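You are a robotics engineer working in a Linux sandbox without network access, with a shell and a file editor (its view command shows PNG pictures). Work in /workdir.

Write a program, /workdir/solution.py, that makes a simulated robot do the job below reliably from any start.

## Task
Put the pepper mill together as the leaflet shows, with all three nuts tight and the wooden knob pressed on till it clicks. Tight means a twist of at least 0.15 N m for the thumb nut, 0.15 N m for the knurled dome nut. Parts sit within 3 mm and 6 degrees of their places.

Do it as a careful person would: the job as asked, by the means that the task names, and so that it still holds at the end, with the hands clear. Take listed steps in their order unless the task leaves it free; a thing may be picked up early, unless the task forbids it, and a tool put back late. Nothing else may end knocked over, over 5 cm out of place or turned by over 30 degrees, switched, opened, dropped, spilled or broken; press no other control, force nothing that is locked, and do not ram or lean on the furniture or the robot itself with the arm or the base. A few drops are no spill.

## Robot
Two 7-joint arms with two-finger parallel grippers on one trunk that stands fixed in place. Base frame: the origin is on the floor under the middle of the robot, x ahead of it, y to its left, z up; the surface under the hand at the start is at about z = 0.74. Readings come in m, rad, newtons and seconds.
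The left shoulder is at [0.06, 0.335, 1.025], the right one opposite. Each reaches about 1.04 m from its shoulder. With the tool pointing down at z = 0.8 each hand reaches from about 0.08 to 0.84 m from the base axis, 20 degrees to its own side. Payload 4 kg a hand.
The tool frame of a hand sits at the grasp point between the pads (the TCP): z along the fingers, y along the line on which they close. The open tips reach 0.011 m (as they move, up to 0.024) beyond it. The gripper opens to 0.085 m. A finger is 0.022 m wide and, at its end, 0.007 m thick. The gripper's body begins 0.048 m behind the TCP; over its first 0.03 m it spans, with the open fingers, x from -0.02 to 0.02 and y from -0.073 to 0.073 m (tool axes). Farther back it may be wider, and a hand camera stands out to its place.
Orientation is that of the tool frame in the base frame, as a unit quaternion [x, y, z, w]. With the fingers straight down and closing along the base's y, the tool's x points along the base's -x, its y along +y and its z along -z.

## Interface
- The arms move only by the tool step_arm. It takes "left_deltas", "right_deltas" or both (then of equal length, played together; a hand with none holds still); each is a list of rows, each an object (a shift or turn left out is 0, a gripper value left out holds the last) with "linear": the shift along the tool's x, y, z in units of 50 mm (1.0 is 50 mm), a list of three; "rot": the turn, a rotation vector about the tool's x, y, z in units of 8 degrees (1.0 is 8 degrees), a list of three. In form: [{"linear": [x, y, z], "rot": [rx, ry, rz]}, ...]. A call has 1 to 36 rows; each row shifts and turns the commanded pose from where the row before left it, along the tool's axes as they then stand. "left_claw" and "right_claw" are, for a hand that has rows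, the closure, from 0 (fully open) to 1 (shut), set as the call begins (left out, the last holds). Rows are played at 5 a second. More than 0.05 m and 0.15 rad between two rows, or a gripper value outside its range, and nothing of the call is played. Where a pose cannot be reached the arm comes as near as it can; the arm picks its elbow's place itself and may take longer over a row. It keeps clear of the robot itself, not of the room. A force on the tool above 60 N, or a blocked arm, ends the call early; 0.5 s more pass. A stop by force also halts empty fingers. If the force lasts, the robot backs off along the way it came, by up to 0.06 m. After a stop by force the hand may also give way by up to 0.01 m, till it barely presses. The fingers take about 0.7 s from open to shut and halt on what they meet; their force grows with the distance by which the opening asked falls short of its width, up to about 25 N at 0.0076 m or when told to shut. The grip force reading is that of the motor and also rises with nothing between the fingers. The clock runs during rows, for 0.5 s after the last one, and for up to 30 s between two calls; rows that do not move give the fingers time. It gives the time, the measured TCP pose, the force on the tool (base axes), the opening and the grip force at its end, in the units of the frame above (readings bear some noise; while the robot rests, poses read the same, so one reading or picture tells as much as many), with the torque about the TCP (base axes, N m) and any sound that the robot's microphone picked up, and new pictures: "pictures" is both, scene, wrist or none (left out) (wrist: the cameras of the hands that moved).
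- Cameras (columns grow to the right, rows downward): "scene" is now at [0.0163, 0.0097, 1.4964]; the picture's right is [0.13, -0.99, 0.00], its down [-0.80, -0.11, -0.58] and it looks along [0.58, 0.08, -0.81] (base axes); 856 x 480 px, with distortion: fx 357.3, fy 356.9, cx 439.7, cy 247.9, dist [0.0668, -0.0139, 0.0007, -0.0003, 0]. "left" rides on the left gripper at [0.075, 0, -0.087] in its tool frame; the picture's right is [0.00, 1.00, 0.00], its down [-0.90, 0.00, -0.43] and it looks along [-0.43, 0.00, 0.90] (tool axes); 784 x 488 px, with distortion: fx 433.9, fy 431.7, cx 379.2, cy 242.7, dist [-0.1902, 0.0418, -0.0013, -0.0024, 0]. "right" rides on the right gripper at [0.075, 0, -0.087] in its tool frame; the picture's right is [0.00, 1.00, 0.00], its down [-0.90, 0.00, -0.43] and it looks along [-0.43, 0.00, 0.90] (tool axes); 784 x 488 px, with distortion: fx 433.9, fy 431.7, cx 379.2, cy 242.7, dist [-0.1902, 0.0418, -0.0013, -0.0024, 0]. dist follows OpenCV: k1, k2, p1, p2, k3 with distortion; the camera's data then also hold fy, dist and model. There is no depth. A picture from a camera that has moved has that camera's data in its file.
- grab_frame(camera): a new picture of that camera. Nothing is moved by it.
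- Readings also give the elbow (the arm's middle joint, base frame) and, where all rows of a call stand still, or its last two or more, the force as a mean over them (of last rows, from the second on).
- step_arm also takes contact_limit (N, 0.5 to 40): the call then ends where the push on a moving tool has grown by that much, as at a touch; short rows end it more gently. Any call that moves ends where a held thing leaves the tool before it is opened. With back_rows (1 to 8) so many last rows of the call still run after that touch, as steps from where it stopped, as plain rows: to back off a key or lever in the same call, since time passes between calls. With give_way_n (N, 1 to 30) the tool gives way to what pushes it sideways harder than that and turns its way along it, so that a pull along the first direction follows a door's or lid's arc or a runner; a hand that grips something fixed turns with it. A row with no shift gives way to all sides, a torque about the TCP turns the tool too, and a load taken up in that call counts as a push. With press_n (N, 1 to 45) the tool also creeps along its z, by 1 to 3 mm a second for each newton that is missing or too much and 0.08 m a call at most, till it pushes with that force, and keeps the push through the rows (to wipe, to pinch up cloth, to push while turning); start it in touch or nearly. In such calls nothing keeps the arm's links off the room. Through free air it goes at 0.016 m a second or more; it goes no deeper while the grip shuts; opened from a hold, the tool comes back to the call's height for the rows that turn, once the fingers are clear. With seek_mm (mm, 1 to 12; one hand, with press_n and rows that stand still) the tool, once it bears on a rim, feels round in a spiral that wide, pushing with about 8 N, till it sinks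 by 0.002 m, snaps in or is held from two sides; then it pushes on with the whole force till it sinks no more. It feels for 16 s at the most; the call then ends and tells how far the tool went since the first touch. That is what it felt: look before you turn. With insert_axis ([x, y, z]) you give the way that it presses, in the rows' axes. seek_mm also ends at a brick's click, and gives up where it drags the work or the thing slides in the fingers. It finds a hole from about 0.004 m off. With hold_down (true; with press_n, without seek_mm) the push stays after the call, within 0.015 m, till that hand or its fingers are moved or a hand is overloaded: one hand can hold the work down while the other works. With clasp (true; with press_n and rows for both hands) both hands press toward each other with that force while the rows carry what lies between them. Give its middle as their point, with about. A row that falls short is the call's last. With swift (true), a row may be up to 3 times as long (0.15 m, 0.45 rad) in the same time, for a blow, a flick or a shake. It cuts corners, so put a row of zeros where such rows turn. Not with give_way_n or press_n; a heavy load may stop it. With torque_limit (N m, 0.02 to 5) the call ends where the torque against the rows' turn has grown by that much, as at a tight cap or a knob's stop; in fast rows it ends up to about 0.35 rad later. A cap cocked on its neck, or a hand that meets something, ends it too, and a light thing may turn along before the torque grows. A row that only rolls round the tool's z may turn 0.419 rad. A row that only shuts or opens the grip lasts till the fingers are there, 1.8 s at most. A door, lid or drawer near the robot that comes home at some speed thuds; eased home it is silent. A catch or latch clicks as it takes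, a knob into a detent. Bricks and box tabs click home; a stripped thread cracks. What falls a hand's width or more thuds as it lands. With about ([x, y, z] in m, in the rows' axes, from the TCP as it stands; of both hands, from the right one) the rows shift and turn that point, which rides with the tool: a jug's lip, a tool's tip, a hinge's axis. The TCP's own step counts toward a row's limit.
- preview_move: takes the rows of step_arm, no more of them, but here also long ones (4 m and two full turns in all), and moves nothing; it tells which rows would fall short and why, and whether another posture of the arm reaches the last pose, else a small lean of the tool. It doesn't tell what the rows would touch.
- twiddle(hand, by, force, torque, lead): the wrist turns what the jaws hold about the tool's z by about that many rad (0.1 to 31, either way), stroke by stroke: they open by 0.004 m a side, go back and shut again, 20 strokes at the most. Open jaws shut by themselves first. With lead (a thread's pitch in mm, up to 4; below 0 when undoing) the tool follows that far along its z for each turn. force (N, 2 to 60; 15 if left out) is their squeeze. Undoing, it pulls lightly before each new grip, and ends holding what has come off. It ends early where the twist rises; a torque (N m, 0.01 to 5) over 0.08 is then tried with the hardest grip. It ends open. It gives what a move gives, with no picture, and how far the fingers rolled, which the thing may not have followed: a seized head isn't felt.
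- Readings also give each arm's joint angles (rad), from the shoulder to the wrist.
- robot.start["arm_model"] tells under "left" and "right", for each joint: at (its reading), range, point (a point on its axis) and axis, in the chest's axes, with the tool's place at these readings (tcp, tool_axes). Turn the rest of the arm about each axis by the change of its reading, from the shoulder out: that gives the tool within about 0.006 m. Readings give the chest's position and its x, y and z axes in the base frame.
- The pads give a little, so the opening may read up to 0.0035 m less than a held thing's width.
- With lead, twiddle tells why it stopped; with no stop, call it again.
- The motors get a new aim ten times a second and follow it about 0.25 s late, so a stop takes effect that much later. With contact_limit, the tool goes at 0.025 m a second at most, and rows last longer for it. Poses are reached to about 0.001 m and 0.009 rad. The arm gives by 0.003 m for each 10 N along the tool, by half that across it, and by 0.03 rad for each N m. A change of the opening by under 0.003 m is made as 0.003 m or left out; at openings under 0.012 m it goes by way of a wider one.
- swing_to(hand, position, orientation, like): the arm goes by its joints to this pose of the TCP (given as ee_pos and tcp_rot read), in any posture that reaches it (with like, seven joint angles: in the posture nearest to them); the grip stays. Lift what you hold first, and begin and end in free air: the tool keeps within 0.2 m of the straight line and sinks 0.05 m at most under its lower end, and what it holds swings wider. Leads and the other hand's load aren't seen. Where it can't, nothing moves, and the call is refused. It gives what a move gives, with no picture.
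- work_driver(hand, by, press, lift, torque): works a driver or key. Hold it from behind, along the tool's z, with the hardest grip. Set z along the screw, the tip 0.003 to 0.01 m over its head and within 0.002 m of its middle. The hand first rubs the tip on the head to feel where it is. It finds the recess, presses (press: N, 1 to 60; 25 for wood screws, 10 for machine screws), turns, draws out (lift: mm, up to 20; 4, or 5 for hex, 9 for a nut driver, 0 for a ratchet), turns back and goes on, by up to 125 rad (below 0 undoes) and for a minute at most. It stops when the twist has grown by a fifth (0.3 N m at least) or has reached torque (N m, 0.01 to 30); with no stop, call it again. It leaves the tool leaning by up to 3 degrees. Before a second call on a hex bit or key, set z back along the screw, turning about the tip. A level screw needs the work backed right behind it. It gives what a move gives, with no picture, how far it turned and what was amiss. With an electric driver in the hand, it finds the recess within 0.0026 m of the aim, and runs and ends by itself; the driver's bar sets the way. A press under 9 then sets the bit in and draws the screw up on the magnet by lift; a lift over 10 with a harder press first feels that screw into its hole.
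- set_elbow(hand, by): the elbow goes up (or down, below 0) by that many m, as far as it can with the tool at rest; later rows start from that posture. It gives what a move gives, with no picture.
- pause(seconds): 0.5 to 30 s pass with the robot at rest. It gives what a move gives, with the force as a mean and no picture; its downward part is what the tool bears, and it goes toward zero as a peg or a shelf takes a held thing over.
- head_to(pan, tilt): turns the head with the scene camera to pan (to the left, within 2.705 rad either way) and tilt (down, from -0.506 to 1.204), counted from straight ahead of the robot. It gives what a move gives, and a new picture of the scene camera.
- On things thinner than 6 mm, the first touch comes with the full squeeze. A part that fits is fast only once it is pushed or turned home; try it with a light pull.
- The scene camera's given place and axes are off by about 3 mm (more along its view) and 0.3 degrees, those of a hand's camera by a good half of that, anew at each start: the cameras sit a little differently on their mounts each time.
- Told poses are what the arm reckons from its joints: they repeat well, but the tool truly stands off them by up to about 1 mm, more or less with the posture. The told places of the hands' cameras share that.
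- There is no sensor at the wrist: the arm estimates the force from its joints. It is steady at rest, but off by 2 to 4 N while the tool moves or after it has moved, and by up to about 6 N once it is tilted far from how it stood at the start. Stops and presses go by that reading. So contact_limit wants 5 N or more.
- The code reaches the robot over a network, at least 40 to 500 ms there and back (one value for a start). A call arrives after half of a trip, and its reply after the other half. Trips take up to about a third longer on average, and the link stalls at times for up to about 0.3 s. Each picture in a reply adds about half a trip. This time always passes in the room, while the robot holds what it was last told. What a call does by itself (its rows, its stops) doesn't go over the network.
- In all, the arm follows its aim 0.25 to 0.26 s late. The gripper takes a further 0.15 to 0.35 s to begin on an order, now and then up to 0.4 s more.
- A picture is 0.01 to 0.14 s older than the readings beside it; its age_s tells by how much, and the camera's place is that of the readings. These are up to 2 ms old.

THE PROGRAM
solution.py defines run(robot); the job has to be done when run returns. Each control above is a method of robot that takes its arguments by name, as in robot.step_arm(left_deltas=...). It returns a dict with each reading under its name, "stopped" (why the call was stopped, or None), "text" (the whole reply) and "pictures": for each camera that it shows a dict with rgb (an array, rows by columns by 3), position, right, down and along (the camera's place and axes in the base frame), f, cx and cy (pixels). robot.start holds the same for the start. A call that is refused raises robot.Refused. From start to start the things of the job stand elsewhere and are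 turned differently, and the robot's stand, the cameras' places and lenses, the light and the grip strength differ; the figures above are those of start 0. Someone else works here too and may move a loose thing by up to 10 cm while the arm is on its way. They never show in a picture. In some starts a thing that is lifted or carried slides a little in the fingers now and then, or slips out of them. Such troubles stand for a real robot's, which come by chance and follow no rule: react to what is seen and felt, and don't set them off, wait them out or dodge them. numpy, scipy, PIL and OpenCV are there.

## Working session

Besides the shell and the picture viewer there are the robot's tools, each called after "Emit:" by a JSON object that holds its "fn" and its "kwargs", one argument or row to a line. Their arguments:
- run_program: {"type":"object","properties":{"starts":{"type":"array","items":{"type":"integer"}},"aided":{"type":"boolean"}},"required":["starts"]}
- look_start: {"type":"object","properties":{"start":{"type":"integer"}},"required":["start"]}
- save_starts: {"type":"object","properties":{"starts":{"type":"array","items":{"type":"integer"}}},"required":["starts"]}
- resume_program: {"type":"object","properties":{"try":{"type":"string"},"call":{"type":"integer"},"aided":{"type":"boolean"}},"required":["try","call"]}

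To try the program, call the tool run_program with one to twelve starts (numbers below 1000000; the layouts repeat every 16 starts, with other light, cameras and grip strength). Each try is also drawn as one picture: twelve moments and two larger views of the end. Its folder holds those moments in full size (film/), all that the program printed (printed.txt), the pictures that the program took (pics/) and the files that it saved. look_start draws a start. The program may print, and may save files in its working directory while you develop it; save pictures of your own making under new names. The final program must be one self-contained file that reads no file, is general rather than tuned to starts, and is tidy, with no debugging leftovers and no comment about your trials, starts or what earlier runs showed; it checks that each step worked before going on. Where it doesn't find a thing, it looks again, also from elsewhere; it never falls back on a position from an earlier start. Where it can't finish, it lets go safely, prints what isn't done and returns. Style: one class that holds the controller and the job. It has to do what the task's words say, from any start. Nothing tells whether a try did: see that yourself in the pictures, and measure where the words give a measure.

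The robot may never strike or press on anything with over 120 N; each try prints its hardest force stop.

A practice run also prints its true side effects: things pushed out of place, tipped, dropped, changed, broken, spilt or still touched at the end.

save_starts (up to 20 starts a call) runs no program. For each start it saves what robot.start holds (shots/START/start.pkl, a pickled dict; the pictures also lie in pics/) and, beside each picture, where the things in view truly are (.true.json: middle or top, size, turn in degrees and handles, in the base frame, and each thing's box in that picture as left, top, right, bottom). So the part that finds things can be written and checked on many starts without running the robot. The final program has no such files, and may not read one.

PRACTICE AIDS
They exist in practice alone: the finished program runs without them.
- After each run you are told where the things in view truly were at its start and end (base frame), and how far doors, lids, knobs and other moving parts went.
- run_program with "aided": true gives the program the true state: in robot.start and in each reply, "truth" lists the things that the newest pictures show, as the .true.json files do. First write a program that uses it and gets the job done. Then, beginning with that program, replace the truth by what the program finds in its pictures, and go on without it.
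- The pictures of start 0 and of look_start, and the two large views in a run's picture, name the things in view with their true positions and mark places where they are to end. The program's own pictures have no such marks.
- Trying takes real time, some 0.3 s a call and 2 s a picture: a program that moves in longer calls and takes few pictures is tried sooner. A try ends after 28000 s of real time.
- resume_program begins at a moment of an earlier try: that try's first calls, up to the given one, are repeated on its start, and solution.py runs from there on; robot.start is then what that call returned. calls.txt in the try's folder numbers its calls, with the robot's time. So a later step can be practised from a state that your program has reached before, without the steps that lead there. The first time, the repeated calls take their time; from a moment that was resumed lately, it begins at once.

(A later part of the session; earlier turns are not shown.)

```bash
cd /workdir && cp -r src /tmp/src_017 && cat src/m_job.py
```

```text
    # ------------------------------------------------------------ fitting the parts

    def watch(self, hand, spot, beside):
        """Brings the hand's camera to see a spot of the mill, clear of the other hand at the poses beside.

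        It looks past the posts and slantwise to the other hand's fingers, from elsewhere at each attempt.
        """
        gap, target = self.gap(OTHER[hand]), carry(self.case, (*spot[:2], np.clip(spot[2] + 40, 0, 135)))
        ground = self.ground(extra=[carry(T, gripper_points(round(gap + SPARE))[:, :3]) + 50 * Z for T in beside])
        screens = [*self.screens(mill=spot[2] < BEARING_TOP), (gripper(gap), beside[0])]
        probes = carry(self.case, spot + grid((8, 8, 4), 4))
        options = np.array(list(product((240, 280, 330), range(-80, 81, 10), (48, 62, 72))))
        yaws = options[:, 1] - 90 * SIDE[hand]
        poses = np.array([eye_pose(target, distance, yaw, tilt) for (distance, _, tilt), yaw in zip(options, yaws)])
        sights = np.array([heading(yaw) for yaw in yaws])
        costs = self.effort(hand, poses) + abs(options - (240, 0, 62)) @ (1 / 100, 1 / 400, 1 / 40)
        costs += 100 * (intrusion(ground, gripper_points(OPEN), poses)[:, -1] > 0)
        costs += 6 * np.maximum(0, 0.5 - abs(sights @ self.case[:3, 1]))
        costs += 3 * abs(abs(sights @ beside[0][:3, 1]) - (0.65, 0.45, 0.8)[self.attempt % 3])
        costs += [4 * hidden(screens, probes, carry(T, CAMERA)) for T in poses]
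        self.say("watch", hand, options[costs.argmin()], costs.min(), abs(sights[costs.argmin()] @ np.c_[self.case[:3, 1], beside[0][:3, 1]]))  #D
        self.travel({hand: poses[costs.argmin()]}, {hand: OPEN}, exact=False)
        self.watcher = None

    def gauge(self, hand, name):
        """Measures with both cameras where the case stands and how the step's part sits, held or fitted.

        Returns the part's pose in the case's frame.
        """
        own, watcher = (self.look(each, self.screens(mill=False)) for each in (hand, OTHER[hand]))
        case, tool, held = levelled(self.case, TABLE), self.tool(hand), self.held
        fresh = self.watcher is None or not np.allclose(self.watcher[0], watcher.told, atol=0.5)
        if not fresh:
            watcher.T = self.watcher[1] @ inverse(self.watcher[0]) @ watcher.told
        guides = ("crank", "shaft") if held and SHAFT_TIP in STEPS[name].ledges else ("crank",)
        names = [other for other in self.fitted if other in guides or other == name]
        if "shaft" in guides:
            self.fitted["shaft"] = in_bearing(self.fitted["shaft"], self.fitted)
        things = [(mill_shape(tuple(other for other in self.fitted if other not in names)), case, shift(z=50), "case")]
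        for other in names:
            freedom = "bushed" if other == "shaft" and "bush" in self.fitted else other
            things.append((SHAPES[STEPS[other].kind], case @ self.fitted[other], shift(y=50 * (other == "drawer")),
                           freedom if freedom in FREEDOMS else "resting"))
        if held:
            self.check_grip()
            T = squeezed(held.pinch, held.T)
            things.append((SHAPES[held.part.kind], tool @ T, inverse(T) @ shift(z=18), "taken" if fresh else "held"))
        poses, supports = gauged(own, watcher, things, fresh)
        self.trace_gauge(name, [own, watcher], things, poses, supports, names)  #D
        self.case_lost = supports[0] < 0.3
        if self.case_lost:
            raise RuntimeError("the case is no longer where it was")
        if supports[-1 if held else 1 + names.index(name)] < 0.22:
            raise RuntimeError(f"the {name} is not where it should be")
        self.case, self.watcher = poses[0], (watcher.told, watcher.T)
        self.fitted.update({other: inverse(self.case) @ T for other, T in zip(names, poses[1:])})
        if held:
            held.T = inverse(tool) @ poses[-1]
            return self.carried()
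        return self.fitted[name]

    def carried(self):
        """The held part's pose in the case's frame."""
        return inverse(self.case) @ self.tool(self.held.hand) @ self.held.T @ inverse(self.held.spin)

    def carrying(self, T):
        """The tool's pose that has the held part at the pose T in the case's frame."""
        return self.case @ T @ self.held.spin @ inverse(self.held.T)

    def track(self, name, z, ledge=None):
        """The part's pose in the case's frame at the height z on its way over a ledge."""
        seat = STEPS[name].seat
        if name == "knob":
            crank = self.fitted["crank"]
            return crank @ shift(CRANK_ARM, 0, z - STEPS["crank"].seat[2, 3])
        if ledge not in ON_SHAFT:
            return placed(seat, (*seat[:2, 3], z))
        shaft = self.fitted["shaft"]
        yaw = wrapped(bearing(shaft[:3, 0]), 90) if name == "crank" else 0
        return shift(*carry(shaft, Z * (ledge - shaft[2, 3]))[:2], z) @ turn(Z * yaw)

    def entry(self, name):
        """The pose in the case's frame from which the part is brought to its seat."""
        if name == "drawer":
            return DRAWER_OUT
        top = PIN_TOP if "crank" in self.fitted else SHAFT_TIP if "shaft" in self.fitted else POST_TOP
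        return placed(STEPS[name].seat, (*STEPS[name].seat[:2, 3], top + 14))

    def sits(self, name, T):
        """Whether the pose in the case's frame is on the part's track, and far enough along it."""
        step = STEPS[name]
        if name == "drawer":
            return abs(T[0, 3]) < 12 and DRAWER_OUT[1, 3] + 25 < T[1, 3] < 0 and angle(T[:3, 1], Y) < 16
        aside = norm(T[:2, 3] - self.track(name, T[2, 3])[:2, 3])
        return aside < 4.5 and step.seat[2, 3] - 6 < T[2, 3] < step.deep and angle(T[:3, 2], Z) < 14

    def fetch(self, name):
        """Takes the step's part in a grip that suits its seat, by way of the table where there is none."""
        kind = STEPS[name].kind
        ends = (DRAWER_OUT, DRAWER_HALF_IN) if name == "drawer" else (STEPS[name].seat, self.entry(name))
        for _ in range(4):
            part, views = self.find(kind)
            if self.sits(name, inverse(self.case) @ part.T):
                self.forget(part)
                self.fitted[name] = inverse(self.case) @ part.T
                return
            goal, other_end = self.case @ ends
            choice = self.plan(part, spun(kind, goal), (other_end - goal)[:3, 3])
            if choice:
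                self.take(part, views, choice)
                self.held.spin = inverse(goal) @ choice.goal
                return
            if not self.relay(part, views):
                self.make_room(part)
        raise RuntimeError(f"no grip on the {name} suits its seat")

    def clear_lane(self):
        """Moves aside the parts that lie in the drawer's way."""
        def in_the_way(part):
            return in_lane(self.case, carry(part.T, SHAPES[part.kind].skin[:, 0]), 12).any()

        for part in [part for part in self.loose if part.kind != "drawer" and in_the_way(part)]:
            views = self.inspect(part)
            if views and in_the_way(part) and not self.relay(part, views):
                raise RuntimeError(f"the {part.kind} lies in the drawer's way")

    def slide_in(self):
        """Slides the held drawer half way in.

        A case that is shoved along turns if the drawer has met a jamb, and which way tells the side;
        if it does not turn, the drawer is tried higher or lower.
        """
        hand, stops, rises, x = self.held.hand, list(DRAWER_STOPS), list(DRAWER_RISES), 0.0

        def slide(y, pace, rise):
            self.steer(hand, self.carrying(shift(x, y, DRAWER_OUT[2, 3] + rise)), pace, 7)

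        slide(DRAWER_OUT[1, 3], 5, 2)
        y = self.gauge(hand, "drawer")[1, 3]
        for _ in range(len(stops) + 5):
            before = self.case
            for goal in (y, y + 1.5, stops[0]):
                slide(goal, 3, rises[0])
            y, shove = self.gauge(hand, "drawer")[1, 3], inverse(before) @ self.case
            caught, swerve = y < stops[0] - 2.5, bearing(shove[:3, 0])
            if y > DRAWER_STOPS[1 if caught else -1] - 2.5:
                return
            if not caught:
                stops.pop(0)
            elif abs(swerve) > max(0.5, 0.22 * shove[1, 3]):
                x -= np.copysign(2.0, swerve)
            else:
                rises.append(rises.pop(0))
            y -= 6 * caught
        raise RuntimeError("the drawer did not go in")

    def pass_ledge(self, name, ledge):
        """Lowers the held part past a ledge; where it catches, it is lifted and tried a little aside."""
        hand, step = self.held.hand, STEPS[name]
        probes = PROBES[:8] + TWISTS if (name, ledge) == ("crank", SQUARE_TOP) else PROBES
        for tries, (x, y, yaw) in enumerate(probes):
            def lower(z, pace, aside=shift(x, y) @ turn(Z * yaw)):
                return self.steer(hand, self.carrying(self.track(name, z, ledge) @ aside), pace)

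            if tries or ledge not in (SQUARE_TOP, SQUARE_FOOT):
                lower(ledge + 6.5, 5)
                if tries < 2 or tries % 3 == 0:
                    self.gauge(hand, name)
                lower(ledge + 4.5, 3)
            lower(ledge + 2.2, 3)
            lower(ledge - 5.5, 1.2)
            self.check_grip()
            z = self.carried()[2, 3]
            self.say("ledge", name, ledge, "try", tries, self.carried()[:3, 3], self.track(name, z, ledge)[:2, 3])  #D
            if z < ledge - 2.3:
                if yaw:
                    self.fitted["shaft"] = self.fitted["shaft"] @ turn(Z * yaw)
                return
            if z > ledge + 6 and tries:
                break
        raise RuntimeError(f"the {step.kind} caught on its way down")

    def lower(self, name):
        """Lowers the held part until it bears on its seat, or on the thread or pin above that."""
        hand, step = self.held.hand, STEPS[name]
        for ledge in step.ledges:
            self.pass_ledge(name, ledge)
        for _ in range(2):
            for z, pace in ((step.seat[2, 3] + 4, 3), (step.seat[2, 3] - 3, 1.2)):
                if self.carried()[2, 3] > z + 1:
                    here = self.carried()
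                    self.steer(hand, self.carrying(placed(here, (*here[:2, 3], z))), pace)
            self.check_grip()
            if self.sits(name, self.carried()) or self.sits(name, self.gauge(hand, name)):
                return
        if not step.seat[2, 3] - 6 < self.carried()[2, 3] < step.ledges[-1] - 6:
            raise RuntimeError(f"the {name} did not come down to its seat")

    def swing_crank(self, hand, yaw):
        """Turns the crank, by what the hand holds of it, from this yaw to the case's right."""
        if abs(yaw) > 0.7:
            arc = np.linspace(0, -yaw, 2 + int(abs(yaw) / 3))[1:]
            self.play({hand: [about(self.case, turn(Z * a)) @ self.aim[hand] for a in arc]}, contact_limit=10)
            self.fitted.update({name: turn(Z * -yaw) @ T for name, T in self.fitted.items() if name in MOVING})

    def press(self, hand, depth):
        """Presses the knob down by the depth, harder each time, until it clicks."""
        home = moved(self.tool(hand), -depth * Z)
        for force in (20, 28, 38):
            if not self.clicked:
                self.go(hand, moved(home, -Z * (1.5 + force / 3)), pace=0.8, contact_limit=force)
                self.say("press", force, (self.tool(hand) - home)[:3, 3], self.clicked)  #D

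    def fit(self, name):
        """Brings the held part to its seat, lets go of it and checks that it stays there."""
        hand, step, part = self.held.hand, STEPS[name], self.held.part
        entry, self.clicked = self.entry(name), False
        self.bring(hand, self.carrying(moved(entry, 30 * Z * (name == "drawer"))))
        if name == "drawer":
            target, stations = (0, -68, 28), (DRAWER_OUT, DRAWER_HALF_IN)
        else:
            target = (*step.seat[:2, 3], step.ledges[0] + 4)
            stations = (placed(entry, (*target[:2], target[2] + 4)), entry, step.seat)
        self.watch(OTHER[hand], target, [self.carrying(T) for T in stations])
        self.gauge(hand, name)
        try:
            if name == "drawer":
                self.slide_in()
            else:
                self.lower(name)
        except RuntimeError:
            back = (entry - self.carried())[:3, 3] * (Y if name == "drawer" else Z)
            self.go(hand, moved(self.aim[hand], self.case[:3, :3] @ back), pace=6)
            raise
        if name == "crank":
            self.swing_crank(hand, bearing(self.carried()[:3, 0]))
        if name == "knob":
            self.swing_crank(hand, bearing(self.carried()[:3, 3]))
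            self.press(hand, self.carried()[2, 3] - step.seat[2, 3])
        self.fitted[name] = self.carried()
        self.fitted[name][2, 3] = max(self.fitted[name][2, 3], step.seat[2, 3])
        self.release()
        try:
            if not self.sits(name, self.gauge(hand, name)):
                raise RuntimeError(f"the {name} did not stay on its seat")
        except RuntimeError:
            part.T = self.case @ self.fitted.pop(name)
            self.loose.append(part)
            raise

    # ------------------------------------------------------------ pushing home and tightening

    def upright_over(self, point, hands=HANDS, yaws=range(0, 360, 15)):
        """The hand and the turn (in the case's frame) with which an upright tool stands best at a point of the mill."""
        turns = np.array([pointing_down(yaw) for yaw in yaws])
        poses = self.case @ pose(point) @ turns
        costs = np.array([self.effort(hand, poses) + self.handiness(hand, poses)
                          + abs(poses[0, 1, 3] - self.shoulder[hand][1]) / 1000 for hand in hands])
        row, column = np.unravel_index(costs.argmin(), costs.shape)
        return hands[row], turns[column]

    def push_drawer(self, name):
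        """Pushes the drawer home by its knob, with the side of the shut fingers."""
        home = STEPS[name].seat[1, 3]
        hand, R = self.upright_over((0, home - 60, 60), yaws=(90, 270))

        def before(y, rise=0):
            return self.case @ placed(R, (0, y - PUSH_OFFSET, 35 + rise))

        self.bring(hand, before(self.fitted[name][1, 3] - 10, 45), 0)
        self.watch(OTHER[hand], (0, -68, 28), [before(-115), before(home), before(home - 60, 35)])
        further = 0
        for _ in range(4):
            y = self.gauge(hand, name)[1, 3]
            if y > home - 1.5:
                return
            further += 0.7 * (home - y) if y > home - 10 else 0
            self.steer(hand, before(y - 10))
            self.steer(hand, before(home - 8), limit=8)
            self.steer(hand, before(home + min(further, 5)), 2, 8)
            y = (inverse(self.case) @ self.tool(hand))[1, 3] + PUSH_OFFSET
            self.fitted[name] = placed(STEPS[name].seat, (0, y, 8))
            self.go(hand, before(y - 10), before(y - 60, 35))
        raise RuntimeError("the drawer did not go home")

    def hold_crank(self, hand, name):
        """Takes the crank by its pin and holds it level, so that the shaft cannot turn."""
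        def pin(crank):
            return carry(self.case @ crank, (CRANK_ARM, 0, 22.5))

        def grip(R):
            return placed(R, pin(self.fitted["crank"]) - (tip_reach(6) - 6) * R[:3, 2])

        options = np.array(list(product(range(135, 226, 15), (55, 65, 75))))
        poses = np.array([grip(self.case @ pointing_down(*option)) for option in options])
        costs = self.effort(hand, poses) + crowding(self.ground(), gripper_points(26), poses)
        R = poses[(costs + abs(options - (180, 65)) @ (1 / 100, 1 / 50)).argmin()]
        self.travel({hand: grip(R) @ shift(z=-45)}, {hand: 26})
        self.gauge(OTHER[hand], name)
        for back in (15, 0):
            self.steer(hand, grip(R) @ shift(z=-back), limit=8)
        self.set_fingers(hand, 0)
        self.say("pin", self.gap(hand), pin(STEPS["crank"].seat) - pin(self.fitted["crank"]))  #D
        if not self.holds(hand, 6):
            raise RuntimeError("the fingers did not get the crank's pin")
        self.steer(hand, moved(self.tool(hand), pin(STEPS["crank"].seat) - pin(self.fitted["crank"])), 2)
        self.fitted["crank"] = STEPS["crank"].seat

    def hold_case(self, hand):
        """Presses the shut fingers on a corner of the deck at the hand's side, so that the case cannot turn."""
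        def toe_on(corner, swerve, pitch):
            R = pointing_down(bearing(-corner) + swerve, pitch)
            return self.case @ placed(R, corner - carry(R, (11, 0, tip_reach(0) - 2)))

        corners = [np.array([-48.0 * SIDE[hand], y, DECK]) for y in (-44, 44)]
        options = list(product(corners, (-40, -20, 0, 20, 40), (38, 45, 52)))
        poses = np.array([toe_on(*option) for option in options])
        costs = self.effort(hand, poses) + crowding(self.ground(), gripper_points(0), shift(z=6) @ poses)
        costs += [abs(swerve) / 100 + abs(pitch - 45) / 50 for _, swerve, pitch in options]
        T = poses[(costs + SIDE[hand] * poses[:, 1, 2]).argmin()]
        self.say("hold", self.told(T), costs.min())  #D
        self.travel({hand: moved(T, 25 * Z) @ shift(z=-30)}, {hand: 0})
        self.steer(hand, moved(T, 3 * Z), limit=8)
        self.play({hand: [self.aim[hand]] * 10}, press_n=14, insert_axis=(-T[2, :3]).tolist(), hold_down=True)

    def screw_down(self, hand, lowest):
        """Turns the nut between the fingers, no deeper than the height; True once it meets the torque at once."""
        for _ in range(8):
            reply = self.note(self.robot.twiddle(hand=hand, by=31, force=15, torque=TORQUE, lead=1.0))
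            self.aim[hand] = self.tool(hand)
            if "torque asked" in (reply["stopped"] or "") and abs(reply.get("fingers rolled", 0)) < 0.5:
                return True
            if "hold nothing" in reply["text"]:
                break
            if self.aim[hand][2, 3] < lowest:
                self.go(hand, placed(self.aim[hand], (*self.aim[hand][:2, 3], lowest)))
        return False

    def tighten(self, name):
        """Screws a nut tight while the other hand holds against it, and checks that it is down."""
        step, dome = STEPS[name], name == "dome nut"
        width, side = PINCHES[step.kind][0].width, "right" if step.seat[0, 3] > 0 else "left"
        hand, R = self.upright_over(step.seat[:3, 3] + 45 * Z, [side])
        helper = OTHER[hand]

        def grip(T, rise=0):
            return self.case @ placed(R, carry(T, 7 * Z) + Z * (tip_reach(width) - 4 + rise))

        def watch():
            beside = [grip(self.fitted[name], 24) @ turn(Z * a) for a in range(0, 360, 30)]
            self.watch(helper, step.seat[:3, 3] + 16 * Z, beside + [moved(T, -30 * Z) for T in beside])

        self.bring(hand, grip(self.fitted[name], 24), width + SPARE)
        if dome:
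            self.hold_crank(helper, name)
        else:
            watch()
        T = self.gauge(hand, name)
        for rise in (12, 5, 0):
            self.steer(hand, grip(T, rise), 4, 8)
        if not dome:
            self.hold_case(helper)
        tight = self.screw_down(hand, grip(step.seat)[2, 3])
        self.fitted[name] = step.seat
        self.let_go(hand, width, 28)
        if not dome:
            self.go(helper, moved(self.tool(helper), 20 * Z), moved(self.tool(helper), 30 * Z) @ shift(z=-40))
            watch()
        T = self.gauge(hand, name)
        if dome:
            self.set_fingers(helper, 26)
            self.go(helper, self.aim[helper] @ shift(z=-45))
        if not tight or T[2, 3] > step.seat[2, 3] + 3:
            raise RuntimeError(f"the {name} is not tight")

    def press_knob(self, name):
        """Presses on the knob's top with the shut fingers, unless it has clicked home already."""
        if self.clicked:
            return
        hand, R = self.upright_over(STEPS[name].seat[:3, 3] + 60 * Z)

        def over(rise):
            return self.case @ placed(R, carry(self.fitted[name], 34 * Z) + Z * (tip_reach(0) + rise))

        self.bring(hand, over(18), 0)
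        self.watch(OTHER[hand], STEPS[name].seat[:3, 3] + 20 * Z, [over(18), over(-10)])
        depth = self.gauge(hand, name)[2, 3] - STEPS[name].seat[2, 3]
        for rise in (8, 2):
            self.steer(hand, over(rise))
        self.press(hand, depth + 2)
        self.go(hand, over(25))
        T = inverse(self.fitted["crank"]) @ self.gauge(hand, name)
        if not self.clicked and T[2, 3] > 9:
            raise RuntimeError("the knob did not click")

    # ------------------------------------------------------------ the job

    def assemble(self, name):
        """Does one step of the leaflet, going on from wherever an earlier attempt has left it."""
        if self.case is None:
            self.survey()
        if name not in self.fitted and not self.held:
            if name == "drawer":
                self.clear_lane()
            self.fetch(name)
        if self.held:
            self.fit(name)
        finish = {"drawer": self.push_drawer, "nut": self.tighten, "dome": self.tighten, "knob": self.press_knob}
        if STEPS[name].kind in finish:
            finish[STEPS[name].kind](name)
        if name not in MOVING:
            self.fitted[name] = STEPS[name].seat

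    def notice_loss(self):
        """Counts a part that has left the fingers among the loose ones again."""
        self.note(self.robot.pause(seconds=1))
        held = self.held
        if held and not self.holds(held.hand, held.pinch.width):
            held.part.T = resting(held.part.kind, self.tool(held.hand) @ held.T, TABLE)
            self.loose.append(held.part)
            self.held = None

    def clear_hands(self):
        """Puts back what is held and takes both hands away from the work."""
        if self.held:
            self.set_down(self.held.part.T)
        for hand in HANDS:
            if self.tool(hand)[2, 3] < TABLE + 230:
                if self.gap(hand) > 2 and self.state[hand + "_gripper_force"] > 6:
                    self.set_fingers(hand, self.gap(hand) + SPARE)
                self.steer(hand, moved(self.aim[hand], 40 * way_out(self.aim[hand])), limit=15)
        self.park(*HANDS)

    def recover(self):
        """Gets ready for another attempt; a part that has failed thrice in one grip is taken anew."""
        self.notice_loss()
        if self.held:
            self.held.setbacks += 1
        if not self.held or self.held.setbacks >= 3:
            self.clear_hands()
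        if self.case_lost:
            self.find_case()

    def persist(self, name):
        """Tries a step until it works or the attempts are used up; returns what went wrong last, or None."""
        trouble = None
        for attempt in range(ATTEMPTS):
            self.attempt = attempt
            try:
                if trouble:
                    self.recover()
                self.assemble(name)
                return None
            except (RuntimeError, self.robot.Refused) as error:
                trouble = error
                self.trace_trouble(name, error)  #D
        return trouble

    def build(self):
        for index, name in enumerate(STEPS):
            if name in self.finished: continue  #D
            self.checkpoint(name)  #D
            trouble = self.persist(name)
            if trouble:
                print(f"Not done: {', '.join(list(STEPS)[index:])} ({trouble}).")
                break
            self.finished.append(name)  #D
        try:
            self.notice_loss()
            self.clear_hands()
        except (RuntimeError, self.robot.Refused) as error:
            print(f"The hands could not be taken clear ({error}).")
```

```bash
cd /workdir && cat src/k_control.py src/l_find.py
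```

```text
# ---------------------------------------------------------------- the controller and the job

OPEN = 85.0
PARKED = {hand: placed(pointing_down(-70 * SIDE[hand]), (350, 500 * SIDE[hand], 1040)) for hand in HANDS}
FIELD = (620, 50), (360, 580)
RIVALS = {"nut": "bush", "bush": "nut"}  # parts that look alike
FAINT = ("cone", "dome")  # parts that are looked for last, as other things may pass for them
ATTEMPTS = 8
TORQUE = 0.25  # N m; well over what the nuts need to be tight


class MillBuilder:
    """Drives both arms and puts the pepper mill together. A step that fails raises RuntimeError."""

    def __init__(self, robot):
        self.robot = robot
        self.state = dict(robot.start)
        self.aim = {hand: self.tool(hand) for hand in HANDS}
        chest = np.array(robot.start["chest position"]) * 1000
        self.shoulder = {hand: chest + np.array(robot.start["arm_model"][hand]["point"][1]) * 1000 for hand in HANDS}
        self.mount = {hand: np.eye(4) for hand in HANDS}  # how each camera truly sits
        self.tint = {}  # the table's hue in each camera
        self.surveys = 0
        self.case = None
        self.case_lost = False
        self.watcher = None  # the watching camera's last pose, as told and as measured
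        self.fixtures = []  # (kind, pose) of what stays on the table
        self.clutter = np.zeros((0, 3))
        self.loose = []  # the parts that lie about, each with its kind and pose
        self.refuted = []  # sightings that a close look did not bear out
        self.held = None
        self.fitted = {}  # for each step's part, its pose in the case's frame
        self.clicked = False
        self.attempt = 0

    # ------------------------------------------------------------ readings

    def note(self, reply):
        self.state.update(reply)
        self.clicked |= any(sound in str(reply.get("heard")) for sound in ("click", "snap"))
        return reply

    def tool(self, hand):
        return pose(np.array(self.state[hand + "_ee_pos"]) * 1000,
                    Rotation.from_quat(self.state[hand + "_tcp_rot"]).as_matrix())

    def gap(self, hand):
        return self.state[hand + "_finger_gap"] * 1000

    def holds(self, hand, width):
        return max(1.2, width - 4.5) < self.gap(hand) < width + 3.5 and self.state[hand + "_gripper_force"] > 6

    def free_hands(self):
        return [hand for hand in HANDS if not self.held or self.held.hand != hand]

    def look(self, hand, screens=()):
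        """A new view from the hand's camera, in which the grippers and the screens hide things."""
        view = make_view(self.note(self.robot.grab_frame(camera=hand))["pictures"][hand], self.mount[hand])
        view.screens = [*((gripper(self.gap(each)), self.tool(each)) for each in HANDS), *screens]
        view.tool = self.tool(hand)
        view.n = self.robot.n  #D
        if hand in self.tint:
            balance(view, self.tint[hand])
        return view

    def calibrate(self, hand, views):
        """Finds how the hand's camera truly sits, from the finger pads in its pictures, and its tint."""
        pads, told = pad_edges(self.gap(hand)), inverse(views[0].tool) @ views[0].told
        own = [SimpleNamespace(**{**vars(view), "T": told, "screens": []}) for view in views]
        sideways = grid((5, 5, 0), 0.2) @ told[:3, :3].T
        trials = [(sweep(own, pads, pose(depth * told[:3, 2]), sideways, 1, most=200), depth)
                  for depth in np.arange(-4, 4.1, 0.8)]
        _, scores, depth = best((scores.max(), scores, depth) for scores, depth in trials)
        tool = refine(own, pads, pose(depth * told[:3, 2] + sideways[scores.argmax()]),
                      (2, 2, 2, 0.15, 0.15, 0.15), (2, 1.5, 1.5))
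        self.mount[hand] = inverse(told) @ inverse(tool) @ told
        tones = np.concatenate([table_tones(view) for view in views])
        self.tint[hand] = np.median(tones[tones[:, 1] > np.percentile(tones[:, 1], 45)], 0)[:2]
        self.say("calibrate", hand, support(own, pads, tool), self.mount[hand][:3, 3], self.tint[hand])  #D
        for view in views:
            view.T = view.told @ self.mount[hand]
            balance(view, self.tint[hand])

    # ------------------------------------------------------------ what stands where

    def mill(self):
        """The case and what is fitted to it, as (kind, pose) pairs."""
        if self.case is None:
            return []
        return [("case", self.case), *((STEPS[name].kind, self.case @ T) for name, T in self.fitted.items())]

    def screens(self, mill=True):
        """The tall things, as (shape, pose) pairs."""
        tall = [(kind, T) for kind, T in self.fixtures if kind in ("leaflet", "holder")]
        return [(SHAPES[kind], T) for kind, T in tall + (self.mill() if mill else [])]

    def ground(self, without=None, extra=()):
        """The terrain of all known things but one, and of the extra sets of points."""
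        things = [*self.fixtures, *self.mill(), *((part.kind, part.T) for part in self.loose if part is not without)]
        skins = [carry(T, SHAPES[kind].skin[:, 0]) for kind, T in things]
        return terrain(np.concatenate([self.clutter, *extra, *skins]))

    def taken(self, parts):
        """What no loose thing can share its place with, as (kind, pose) pairs."""
        firm = [(kind, T) for kind, T in self.fixtures if kind in ("leaflet", "holder", "rib")]
        return [*firm, ("case", self.case), *((part.kind, part.T) for part in parts)]

    # ------------------------------------------------------------ moving

    def effort(self, hand, poses):
        """A cost for each pose: nothing where it is easy for the arm, and large where it is out of reach."""
        stretch, bend, roll = posture(hand, self.shoulder[hand], poses)
        strain = np.max([0 * bend, (stretch - 670) / 52, (330 - stretch) / 60, (bend - 100) / 13, (35 - bend) / 20,
                         (abs(roll - 180) - 135) / 29], 0)
        return 2 * strain ** 2 + 100 * (strain > 0.92)

    def path(self, hand, goals, pace=48.0, turn_pace=8.5):
        """Poses a row apart through the goals; the hand rolls the way its wrist allows."""
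        T, poses = self.aim[hand], []
        roll = 180 - np.degrees(self.state[hand + "_joint angles"][6])
        for goal in goals:
            (lean0, yaw0), (lean1, yaw1) = lean_and_yaw(T), lean_and_yaw(goal)
            short, ways = wrapped(yaw1 - yaw0), []
            far = abs(short) > 12 or norm(goal[:2, 3] - T[:2, 3]) > 100 or norm(lean1 - lean0) > 20
            for spin in (short, short - np.copysign(360, short))[:1 + far]:
                count = 1 + int(max(norm(goal[:3, 3] - T[:3, 3]) / pace, (abs(spin) + norm(lean1 - lean0)) / turn_pace))
                way = [placed(turn(lean0 + t * (lean1 - lean0)) @ pointing_down(yaw0 + t * spin),
                              T[:3, 3] + t * (goal[:3, 3] - T[:3, 3])) for t in np.arange(1, count + 1) / count]
                end = np.unwrap([roll, *posture(hand, self.shoulder[hand], way)[2]], period=360)[-1]
                ways.append((-abs(end - 180), end, way))
            _, roll, way = best(ways)
            poses += way
            T = goal
        return poses

    def play(self, paths, openings=None, **options):
        """Runs the hands along their paths; returns the last reply."""
        length = max(map(len, paths.values()))
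        for first in range(0, length, 36):
            orders, aims = {}, dict(self.aim)
            for hand, poses in paths.items():
                rows = orders[hand + "_deltas"] = []
                for i in range(first, min(length, first + 36)):
                    goal = poses[i] if i < len(poses) else aims[hand]
                    delta, aims[hand] = inverse(aims[hand]) @ goal, goal
                    rows.append({"linear": (delta[:3, 3] / 50).tolist(), "rot": (turn_vector(delta) / 8).tolist()})
                if openings and hand in openings:
                    orders[hand + "_claw"] = float(np.clip(1 - openings[hand] / OPEN, 0, 1))
            reply = self.note(self.robot.step_arm(**orders, **options))
            for hand in paths:
                arrived = not reply["stopped"] and self.is_at(hand, aims[hand])
                self.aim[hand] = aims[hand] if arrived else self.tool(hand)
            if reply["stopped"]:
                break
        return reply

    def is_at(self, hand, T, slack=1.0):
        miss = inverse(T) @ self.tool(hand)
        return norm(miss[:3, 3]) < 5 * slack and norm(turn_vector(miss)) < 2.5 * slack

    def go(self, hand, *goals, pace=15.0, **options):
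        return self.play({hand: self.path(hand, goals, pace)}, **options)

    def set_fingers(self, hand, opening):
        self.play({hand: [self.aim[hand]]}, {hand: opening})

    def steer(self, hand, goal, pace=5.0, limit=6.0):
        """Feels its way to the goal, aiming off by what the arm now misses its aim by."""
        aim, tool = self.aim[hand], self.tool(hand)
        goal = placed(aim @ inverse(tool) @ goal, goal[:3, 3] + np.clip(aim[:3, 3] - tool[:3, 3], -2, 2))
        return self.play({hand: self.path(hand, [goal], pace, 2.0)}, contact_limit=limit)

    def route(self, hand, goal, opening, ground):
        """A path on the straight way to the goal that rises over all things; a load is carried low and slowly."""
        body, loaded = gripper_points(round(opening)), hand not in self.free_hands()
        pace = 32 if loaded else 48
        way = np.array([self.aim[hand], *self.path(hand, [goal], 0.85 * pace)])
        heights = way[:, 2, 3].copy()
        if loaded:
            s = SHAPES[self.held.part.kind]
            load = carry(self.held.T, s.skin[::9, 0])
            body = np.r_[body, np.c_[load, np.full(len(load), 3 + s.middle[2] / 2)]]
            heights[1:-1] = heights.min()
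        needs = way[:, 2, 3] + intrusion(ground, body, way)[:, -1] + 16
        runs = np.linalg.norm(way[:, :2, 3] - way[0, :2, 3], axis=1)
        way[:, 2, 3] = arched(np.maximum(heights, needs), runs)
        return self.path(hand, [way[0], *way, way[-1], goal], pace)

    def travel(self, goals, openings=None, exact=True):
        """Takes the hands through free air to their goals."""
        ground = self.ground()
        widths = {hand: self.gap(hand) for hand in HANDS} | (openings or {})
        for _ in range(2):
            goals = {hand: goal for hand, goal in goals.items()
                     if not self.is_at(hand, goal) or abs(widths[hand] - self.gap(hand)) > 4}
            if not goals:
                return
            reply = self.play({hand: self.route(hand, goal, widths[hand], ground) for hand, goal in goals.items()},
                              openings)
            if reply["stopped"]:
                raise RuntimeError(reply["stopped"])
            if not exact:
                return
        if not all(self.is_at(hand, goal, 2.0) for hand, goal in goals.items()):
            raise RuntimeError("an arm fell short of its goal")

    def park(self, *hands):
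        self.travel({hand: PARKED[hand] for hand in hands}, exact=False)

    def bring(self, hand, goal, opening=None):
        """Takes one hand to its goal, with the other out of its way."""
        self.park(OTHER[hand])
        self.travel({hand: goal}, None if opening is None else {hand: opening})

    def let_go(self, hand, width, distance=40):
        """Opens the fingers round what they hold and draws them off it."""
        self.set_fingers(hand, width + SPARE)
        self.go(hand, moved(self.aim[hand], distance * way_out(self.aim[hand])), pace=10)

    # ------------------------------------------------------------ finding the parts

    def overview(self):
        """Views of the whole table from both hands; each time from a little elsewhere."""
        sway = 45 * heading(135 * self.surveys) * bool(self.surveys)
        self.surveys += 1
        views = {hand: [] for hand in HANDS}
        for x, tilt, order in ((400, 10, HANDS), (600, 18, HANDS[::-1]), (780, 32, HANDS)):
            for inner in order:
                targets = {hand: sway + (x, 45 + SIDE[hand] * (140 if hand == inner else 380), TABLE) for hand in HANDS}
                goals = {hand: eye_pose(target, 370, bearing(target - self.shoulder[hand]) + 35 * SIDE[hand], tilt)
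                         for hand, target in targets.items()}
                self.travel(goals, {hand: OPEN for hand in self.free_hands()}, exact=False)
                for hand in HANDS:
                    views[hand].append(self.look(hand))
        for hand in HANDS:
            if hand not in self.tint:
                self.calibrate(hand, views[hand])
        return views["left"] + views["right"]

    def chart(self, field):
        """Finds the case, the leaflet, the two boards and what is fixed on them."""
        score, case = search(field, "case", 2, 2)[0]
        self.say("survey case", score, case[:3, 3], bearing(case[:3, 0]))  #D
        if score < 0.2:
            raise RuntimeError("the case was not found")
        self.case = levelled(case, TABLE)
        boards = [levelled(T, TABLE) for _, T in search(field, "board", 2, 1)]
        corners = [(k, T) for k, board in enumerate(boards) for T in spun("board", board)]
        _, shaft, k, board = best((*upright_shaft(field.views, T @ HOLDER_PLACE), k, T) for k, T in corners)
        bridge = search(field, "bridge", 2, 2)[0][1][:3, 3]
        ribbed = min(spun("board", boards[1 - k]), key=lambda T: norm(carry(T, 90 * Y) - bridge))
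        self.fixtures = [("leaflet", search(field, "leaflet", 1, 2)[0][1]), ("board", board), ("board", ribbed),
                         ("holder", levelled(shaft, BOARD)), ("peg", board @ PEG_PLACE),
                         *(("rib", ribbed @ place) for place in RIB_PLACES)]

    def survey(self):
        """Looks over the whole table for the case and for all parts that are still loose."""
        views = self.overview()
        if self.case is None:
            self.chart(evidence(views, *FIELD))
        for view in views:
            view.screens += self.screens()
        wanted, sightings = [step.kind for name, step in STEPS.items() if name not in self.fitted], []
        if "shaft" in wanted:
            score, T = upright_shaft(views, dict(self.fixtures)["holder"])
            sightings.append((1.5 * score, "shaft", T))
        field = evidence(views, *FIELD)
        for kind in sorted(dict.fromkeys(wanted), key=lambda kind: kind in FAINT):
            sure = [(other, T) for score, other, T in sightings if score > 0.5 and other != RIVALS.get(kind)]
            places = 6 if kind in FAINT or kind in RIVALS else 3
            sightings += [(score, kind, T) for score, T in search(field, kind, places, 3, self.taken([]) + sure)]
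        self.loose = []
        for score, kind, T in ranked(sightings):
            refuted = not vacant(kind, T, [(kind, part.T) for part in self.refuted if part.kind == kind])
            if kind in wanted and score > 0.1 and vacant(kind, T, self.taken(self.loose)):
                if not refuted or self.surveys % 3 == 0:
                    wanted.remove(kind)
                    self.loose.append(SimpleNamespace(kind=kind, T=T))
                    self.say("survey", kind, score, self.where(kind, T))  #D
        self.clutter = clutter(field, [*self.mill(), *((part.kind, part.T) for part in self.loose)])

    def study(self, target, distance, screens):
        """Two views of the target from different sides, by whichever free hand sees it best."""
        ground, probes, choices = self.ground(), target + grid((14, 14, 0), 14), []
        options = np.array(list(product((0, 50, 110), range(0, 360, 20), (12, 28, 42))))
        poses = np.array([eye_pose(target, distance + farther, yaw, tilt) for farther, yaw, tilt in options])
        eyes = np.array([carry(T, CAMERA) for T in poses])
        costs = options[:, 0] / 60 + abs(options[:, 2] - 28) / 40
        costs += 100 * (intrusion(ground, gripper_points(OPEN), poses)[:, -1] > -10)
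        costs += [6 * hidden(screens, probes, eye) for eye in eyes]
        sights = unit(eyes - target)
        alike = np.maximum(0, 38 - np.degrees(np.arccos(np.clip(sights @ sights.T, -1, 1)))) / 6
        for hand in self.free_hands():
            single = costs + self.effort(hand, poses) + abs(target[1] - self.shoulder[hand][1]) / 1000
            rolls = posture(hand, self.shoulder[hand], poses)[2]
            start = abs(rolls - 180 + np.degrees(self.state[hand + "_joint angles"][6]))
            pairs = single[:, None] + single + alike + (start[:, None] + abs(rolls[:, None] - rolls)) / 400
            choices.append((-pairs.min(), hand, np.unravel_index(pairs.argmin(), pairs.shape)))
        _, hand, pair = best(choices)
        self.park(OTHER[hand])
        views = []
        for k in pair:
            self.travel({hand: poses[k]}, {hand: OPEN}, exact=False)
            views.append(self.look(hand, screens))
        return views

    def match(self, views, part):
        """The part's pose in close views, where it was or within reach of there; None if it is not seen."""
        kind, others = part.kind, [other for other in self.loose if other is not part]
        field = evidence(views, carry(part.T, SHAPES[kind].middle), (130, 130))
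        score, T = settled(views, kind, part.T)
        sightings = [(score * (1.5 if kind == "shaft" else 1.1), T)]
        sightings += search(field, kind, 3, 3, self.taken(others))
        score, T = best(sightings)
        if 0.12 < score < 0.4 and kind not in PERIOD and vacant(kind, T, self.taken(others)):
            sightings.append(tumbled(views, kind, T))
        self.say("match", kind, *(f"{score:.2f} {self.where(kind, T)} |" for score, T in sightings[:2] + sightings[-1:]))  #D
        for score, T in ranked(sightings):
            rival = settled(views, RIVALS[kind], T)[0] if kind in RIVALS else 0
            self.say("rival", rival) if rival else None  #D
            if score > max(0.25, rival):
                return T
        return None

    def inspect(self, part):
        """Looks at the part closely, following it if it has been moved; returns the views, or forgets the part."""
        s, farther = SHAPES[part.kind], 0
        for _ in range(4):
            middle = carry(part.T, s.middle)
            views = self.study(middle, 170 + 0.55 * np.ptp(s.skin[:, 0], axis=0).max() + farther, self.screens())
            T = self.match(views, part)
            if T is None and farther:
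                break
            if T is not None:
                part.T = max(T, resting(part.kind, T, TABLE), key=lambda P: P[2, 3])
                if not farther and norm(carry(T, s.middle) - middle) < 35:
                    self.recheck(views, [other for other in self.loose if other is not part], middle)
                    return views
            farther = 130 if T is None else 0
        self.refuted.append(part)
        self.forget(part)
        return None

    def recheck(self, views, parts, centre):
        """Improves the poses of those parts that lie near the centre of close views."""
        for part in parts:
            if norm(carry(part.T, SHAPES[part.kind].middle) - centre) < 110 and part.kind != "shaft":
                score, T = settled(views, part.kind, part.T)
                if score > 0.4:
                    part.T = T

    def find(self, kind):
        """A loose part of this kind, and close views of it."""
        for looked in range(3):
            if looked:
                self.survey()
            for part in [part for part in self.loose if part.kind == kind]:
                views = self.inspect(part)
                if views:
                    return part, views
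        raise RuntimeError(f"the {kind} was not found")

    def forget(self, part):
        self.loose = [other for other in self.loose if other is not part]

    def find_case(self):
        """Looks for the case round where it stood, if need be again from farther off."""
        middle, mill = carry(self.case, 70 * Z), mill_shape(tuple(self.fitted))
        for distance in (330, 400):
            views = self.study(middle, distance + 10 * self.attempt, self.screens(mill=False))
            starts = [self.case, *(T for _, T in search(evidence(views, middle, (150, 150)), "case", 2, 2))]
            fits = [refine(views, mill, T, (5, 5, 2, 0.05, 0.05, 8), WIDE) for T in starts]
            score, T = best((support(views, mill, T), T) for T in fits)
            self.say("find case", score, T[:3, 3] - self.case[:3, 3])  #D
            if score > 0.33:
                self.case, self.case_lost = levelled(T, TABLE), False
                return
        raise RuntimeError("the case was not found")

    # ------------------------------------------------------------ picking up and setting down

    def handiness(self, hand, poses):
        """A cost for tool poses at the mill: the other hand's camera should see in between the fingers."""
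        return 0.6 * (poses[:, :3, 1] @ self.case[:3, 0]) ** 2 + 0.12 * (1 - SIDE[hand] * poses[:, 1, 0])

    def plan(self, part, goals, stroke):
        """The easiest way to take the part to one of the goals and to move it by the stroke from there."""
        kind, ground = part.kind, self.ground(part)
        starts = spun(kind, part.T)
        if kind in REVERSIBLE:
            starts = np.r_[starts, spun(kind, flipped(kind, part.T))]

        def costs(poses, offset, body):
            both = np.array([poses, poses])
            both[1, :, :3, 3] += offset
            lean = np.degrees(np.arccos(np.clip(-poses[:, 2, 2], -1, 1)))
            cost = np.array([self.effort(hand, both).max(0) for hand in HANDS]) + (lean / 55) ** 2 + 100 * (lean > 95)
            possible = cost.min(0) < 40
            if possible.any():
                cost[:, possible] += crowding(ground, body, poses[possible])
            return cost

        choice = SimpleNamespace(cost=20.0, hand=None)
        for grip in grips(kind):
            if grip.cost >= choice.cost:
                break
            body, ends = fingers(grip.pinch.width), goals @ grip.squared
            here = costs(starts @ grip.T, 40 * Z, body)
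            if grip.cost + here.min() >= choice.cost:
                continue
            there = costs(ends, stroke, body) + [self.handiness(hand, ends) for hand in HANDS]
            for hand, first, second in zip(HANDS, here, there):
                total = grip.cost + first.min() + second.min() + abs(part.T[1, 3] - self.shoulder[hand][1]) / 1500
                if total < choice.cost:
                    choice = SimpleNamespace(cost=total, hand=hand, grip=grip.T, pinch=grip.pinch,
                                             start=starts[first.argmin()], goal=goals[second.argmin()])
        self.say("plan", kind, choice.hand, choice.cost, *([self.told(choice.start @ choice.grip), "grip", choice.grip[:3, 3], "goal", self.told(choice.goal @ choice.grip)] if choice.hand else []))  #D
        return choice if choice.hand else None

    def sight(self, part, views):
        """Improves the part's pose with one more view, which has to show it."""
        s = SHAPES[part.kind]
        spin = 2 if part.kind in PERIOD else 0.01
        before = part.T  #D
        part.T = refine(views, s, part.T, (2, 2, 1.5, 1, 1, spin), (6, 4, 2.5, 1.5))
        self.say("sight", part.kind, part.T[:3, 3] - before[:3, 3], *(support([view], s, part.T) for view in views))  #D
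        if support(views[-1:], s, part.T) < 0.15:
            raise RuntimeError(f"the {part.kind} is no longer where it was")

    def take(self, part, views, choice):
        """Picks the part up as planned."""
        hand, width, part.T = choice.hand, choice.pinch.width, choice.start

        def above(rise):
            return moved(part.T @ choice.grip, rise * way_out(part.T @ choice.grip))

        self.bring(hand, above(55), width + SPARE)
        views = [*views, self.look(hand, self.screens())]
        self.sight(part, views)
        for rise in (14, 0):
            stopped = self.steer(hand, above(rise), limit=8)["stopped"]
            if stopped and not self.is_at(hand, above(rise), 0.6):
                self.steer(hand, above(rise), limit=8)
                if not self.is_at(hand, above(rise), 0.6):
                    raise RuntimeError(f"the fingers met something on their way to the {part.kind}")
        self.sight(part, [views[-1], self.look(hand, self.screens())])
        if norm((above(0) - self.tool(hand))[:3, 3]) > 1.5:
            self.steer(hand, placed(self.tool(hand), above(0)[:3, 3]), 2)
        T = squeezed(choice.pinch, inverse(self.tool(hand)) @ part.T)
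        self.set_fingers(hand, 0)
        self.say("gripped", part.kind, self.gap(hand), T[:3, 3], inverse(choice.grip)[:3, 3])  #D
        if not self.holds(hand, width):
            self.let_go(hand, max(width, self.gap(hand)))
            raise RuntimeError(f"the fingers did not get the {part.kind}")
        self.forget(part)
        self.held = SimpleNamespace(hand=hand, part=part, pinch=choice.pinch, T=T, spin=np.eye(4), setbacks=0)
        self.go(hand, moved(self.aim[hand], 40 * Z), pace=10)
        self.check_grip()

    def check_grip(self):
        if not self.holds(self.held.hand, self.held.pinch.width):
            raise RuntimeError(f"the {self.held.part.kind} slipped out of the fingers")

    def set_down(self, T):
        """Sets the held part down on the table at T."""
        hand, part = self.held.hand, self.held.part
        goal = T @ inverse(self.held.T)
        self.bring(hand, moved(goal, 45 * Z))
        for rise, pace in ((34, 5), (4, 4), (-6, 1.5)):
            self.steer(hand, moved(goal, rise * Z), pace)
        self.release()
        self.loose.append(part)

    def release(self):
        """Lets go of the held part where it is now."""
        held, self.held = self.held, None
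        held.part.T = self.tool(held.hand) @ held.T
        self.let_go(held.hand, held.pinch.width)

    def free_spots(self, part):
        """The nearest few places on the bare table, out of the drawer's way, with room for part and fingers."""
        need = np.ptp(SHAPES[part.kind].skin[:, 0], axis=0).max() / 2 + 35
        room = TILE * cv2.distanceTransform(np.uint8(self.ground(part)[..., 0] <= TABLE), cv2.DIST_L2, 3)
        spots = grid((160, 400, 0), 40) + (480, 40, TABLE)
        spots = spots[(room[tiles(spots)] > need) & ~in_lane(self.case, spots, need)]
        remoteness = np.linalg.norm(spots - part.T[:3, 3], axis=1) + abs(spots[:, 0] - 480)
        return spots[np.argsort(remoteness)[:4]]

    def relay(self, part, views):
        """Moves the part to a free spot, upright if a grip allows that; False if there is no grip on it."""
        kind, spots = part.kind, self.free_spots(part)
        if not len(spots):
            raise RuntimeError(f"there is no room to set the {kind} down")
        for tilt in (*PUT_DOWN.get(kind, (0,)), angle(part.T[:3, 2], Z)):
            lying = resting(kind, turn(Y * tilt) @ pose(-SHAPES[kind].middle), 4)
            yaws = range(90, 271, 30) if tilt > 30 else range(0, 360, 30)
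            goals = np.array([pose(spot) @ turn(Z * yaw) @ lying for spot in spots for yaw in yaws])
            choice = self.plan(part, goals, 45 * Z)
            if choice:
                self.take(part, views, choice)
                self.set_down(choice.goal)
                return True
        return False

    def make_room(self, part):
        """Moves away the nearest of the loose parts that crowd this one, if it is truly there."""
        def distance(other):
            first, second = (carry(each.T, SHAPES[each.kind].skin[::25, 0]) for each in (part, other))
            return np.linalg.norm(first[:, None] - second, axis=2).min()

        near = [other for other in self.loose if other is not part and distance(other) < 60]
        for other in sorted(near, key=distance):
            views = self.inspect(other)
            if not views or self.relay(other, views):
                return
        raise RuntimeError(f"no grip on the {part.kind} is within reach")
```

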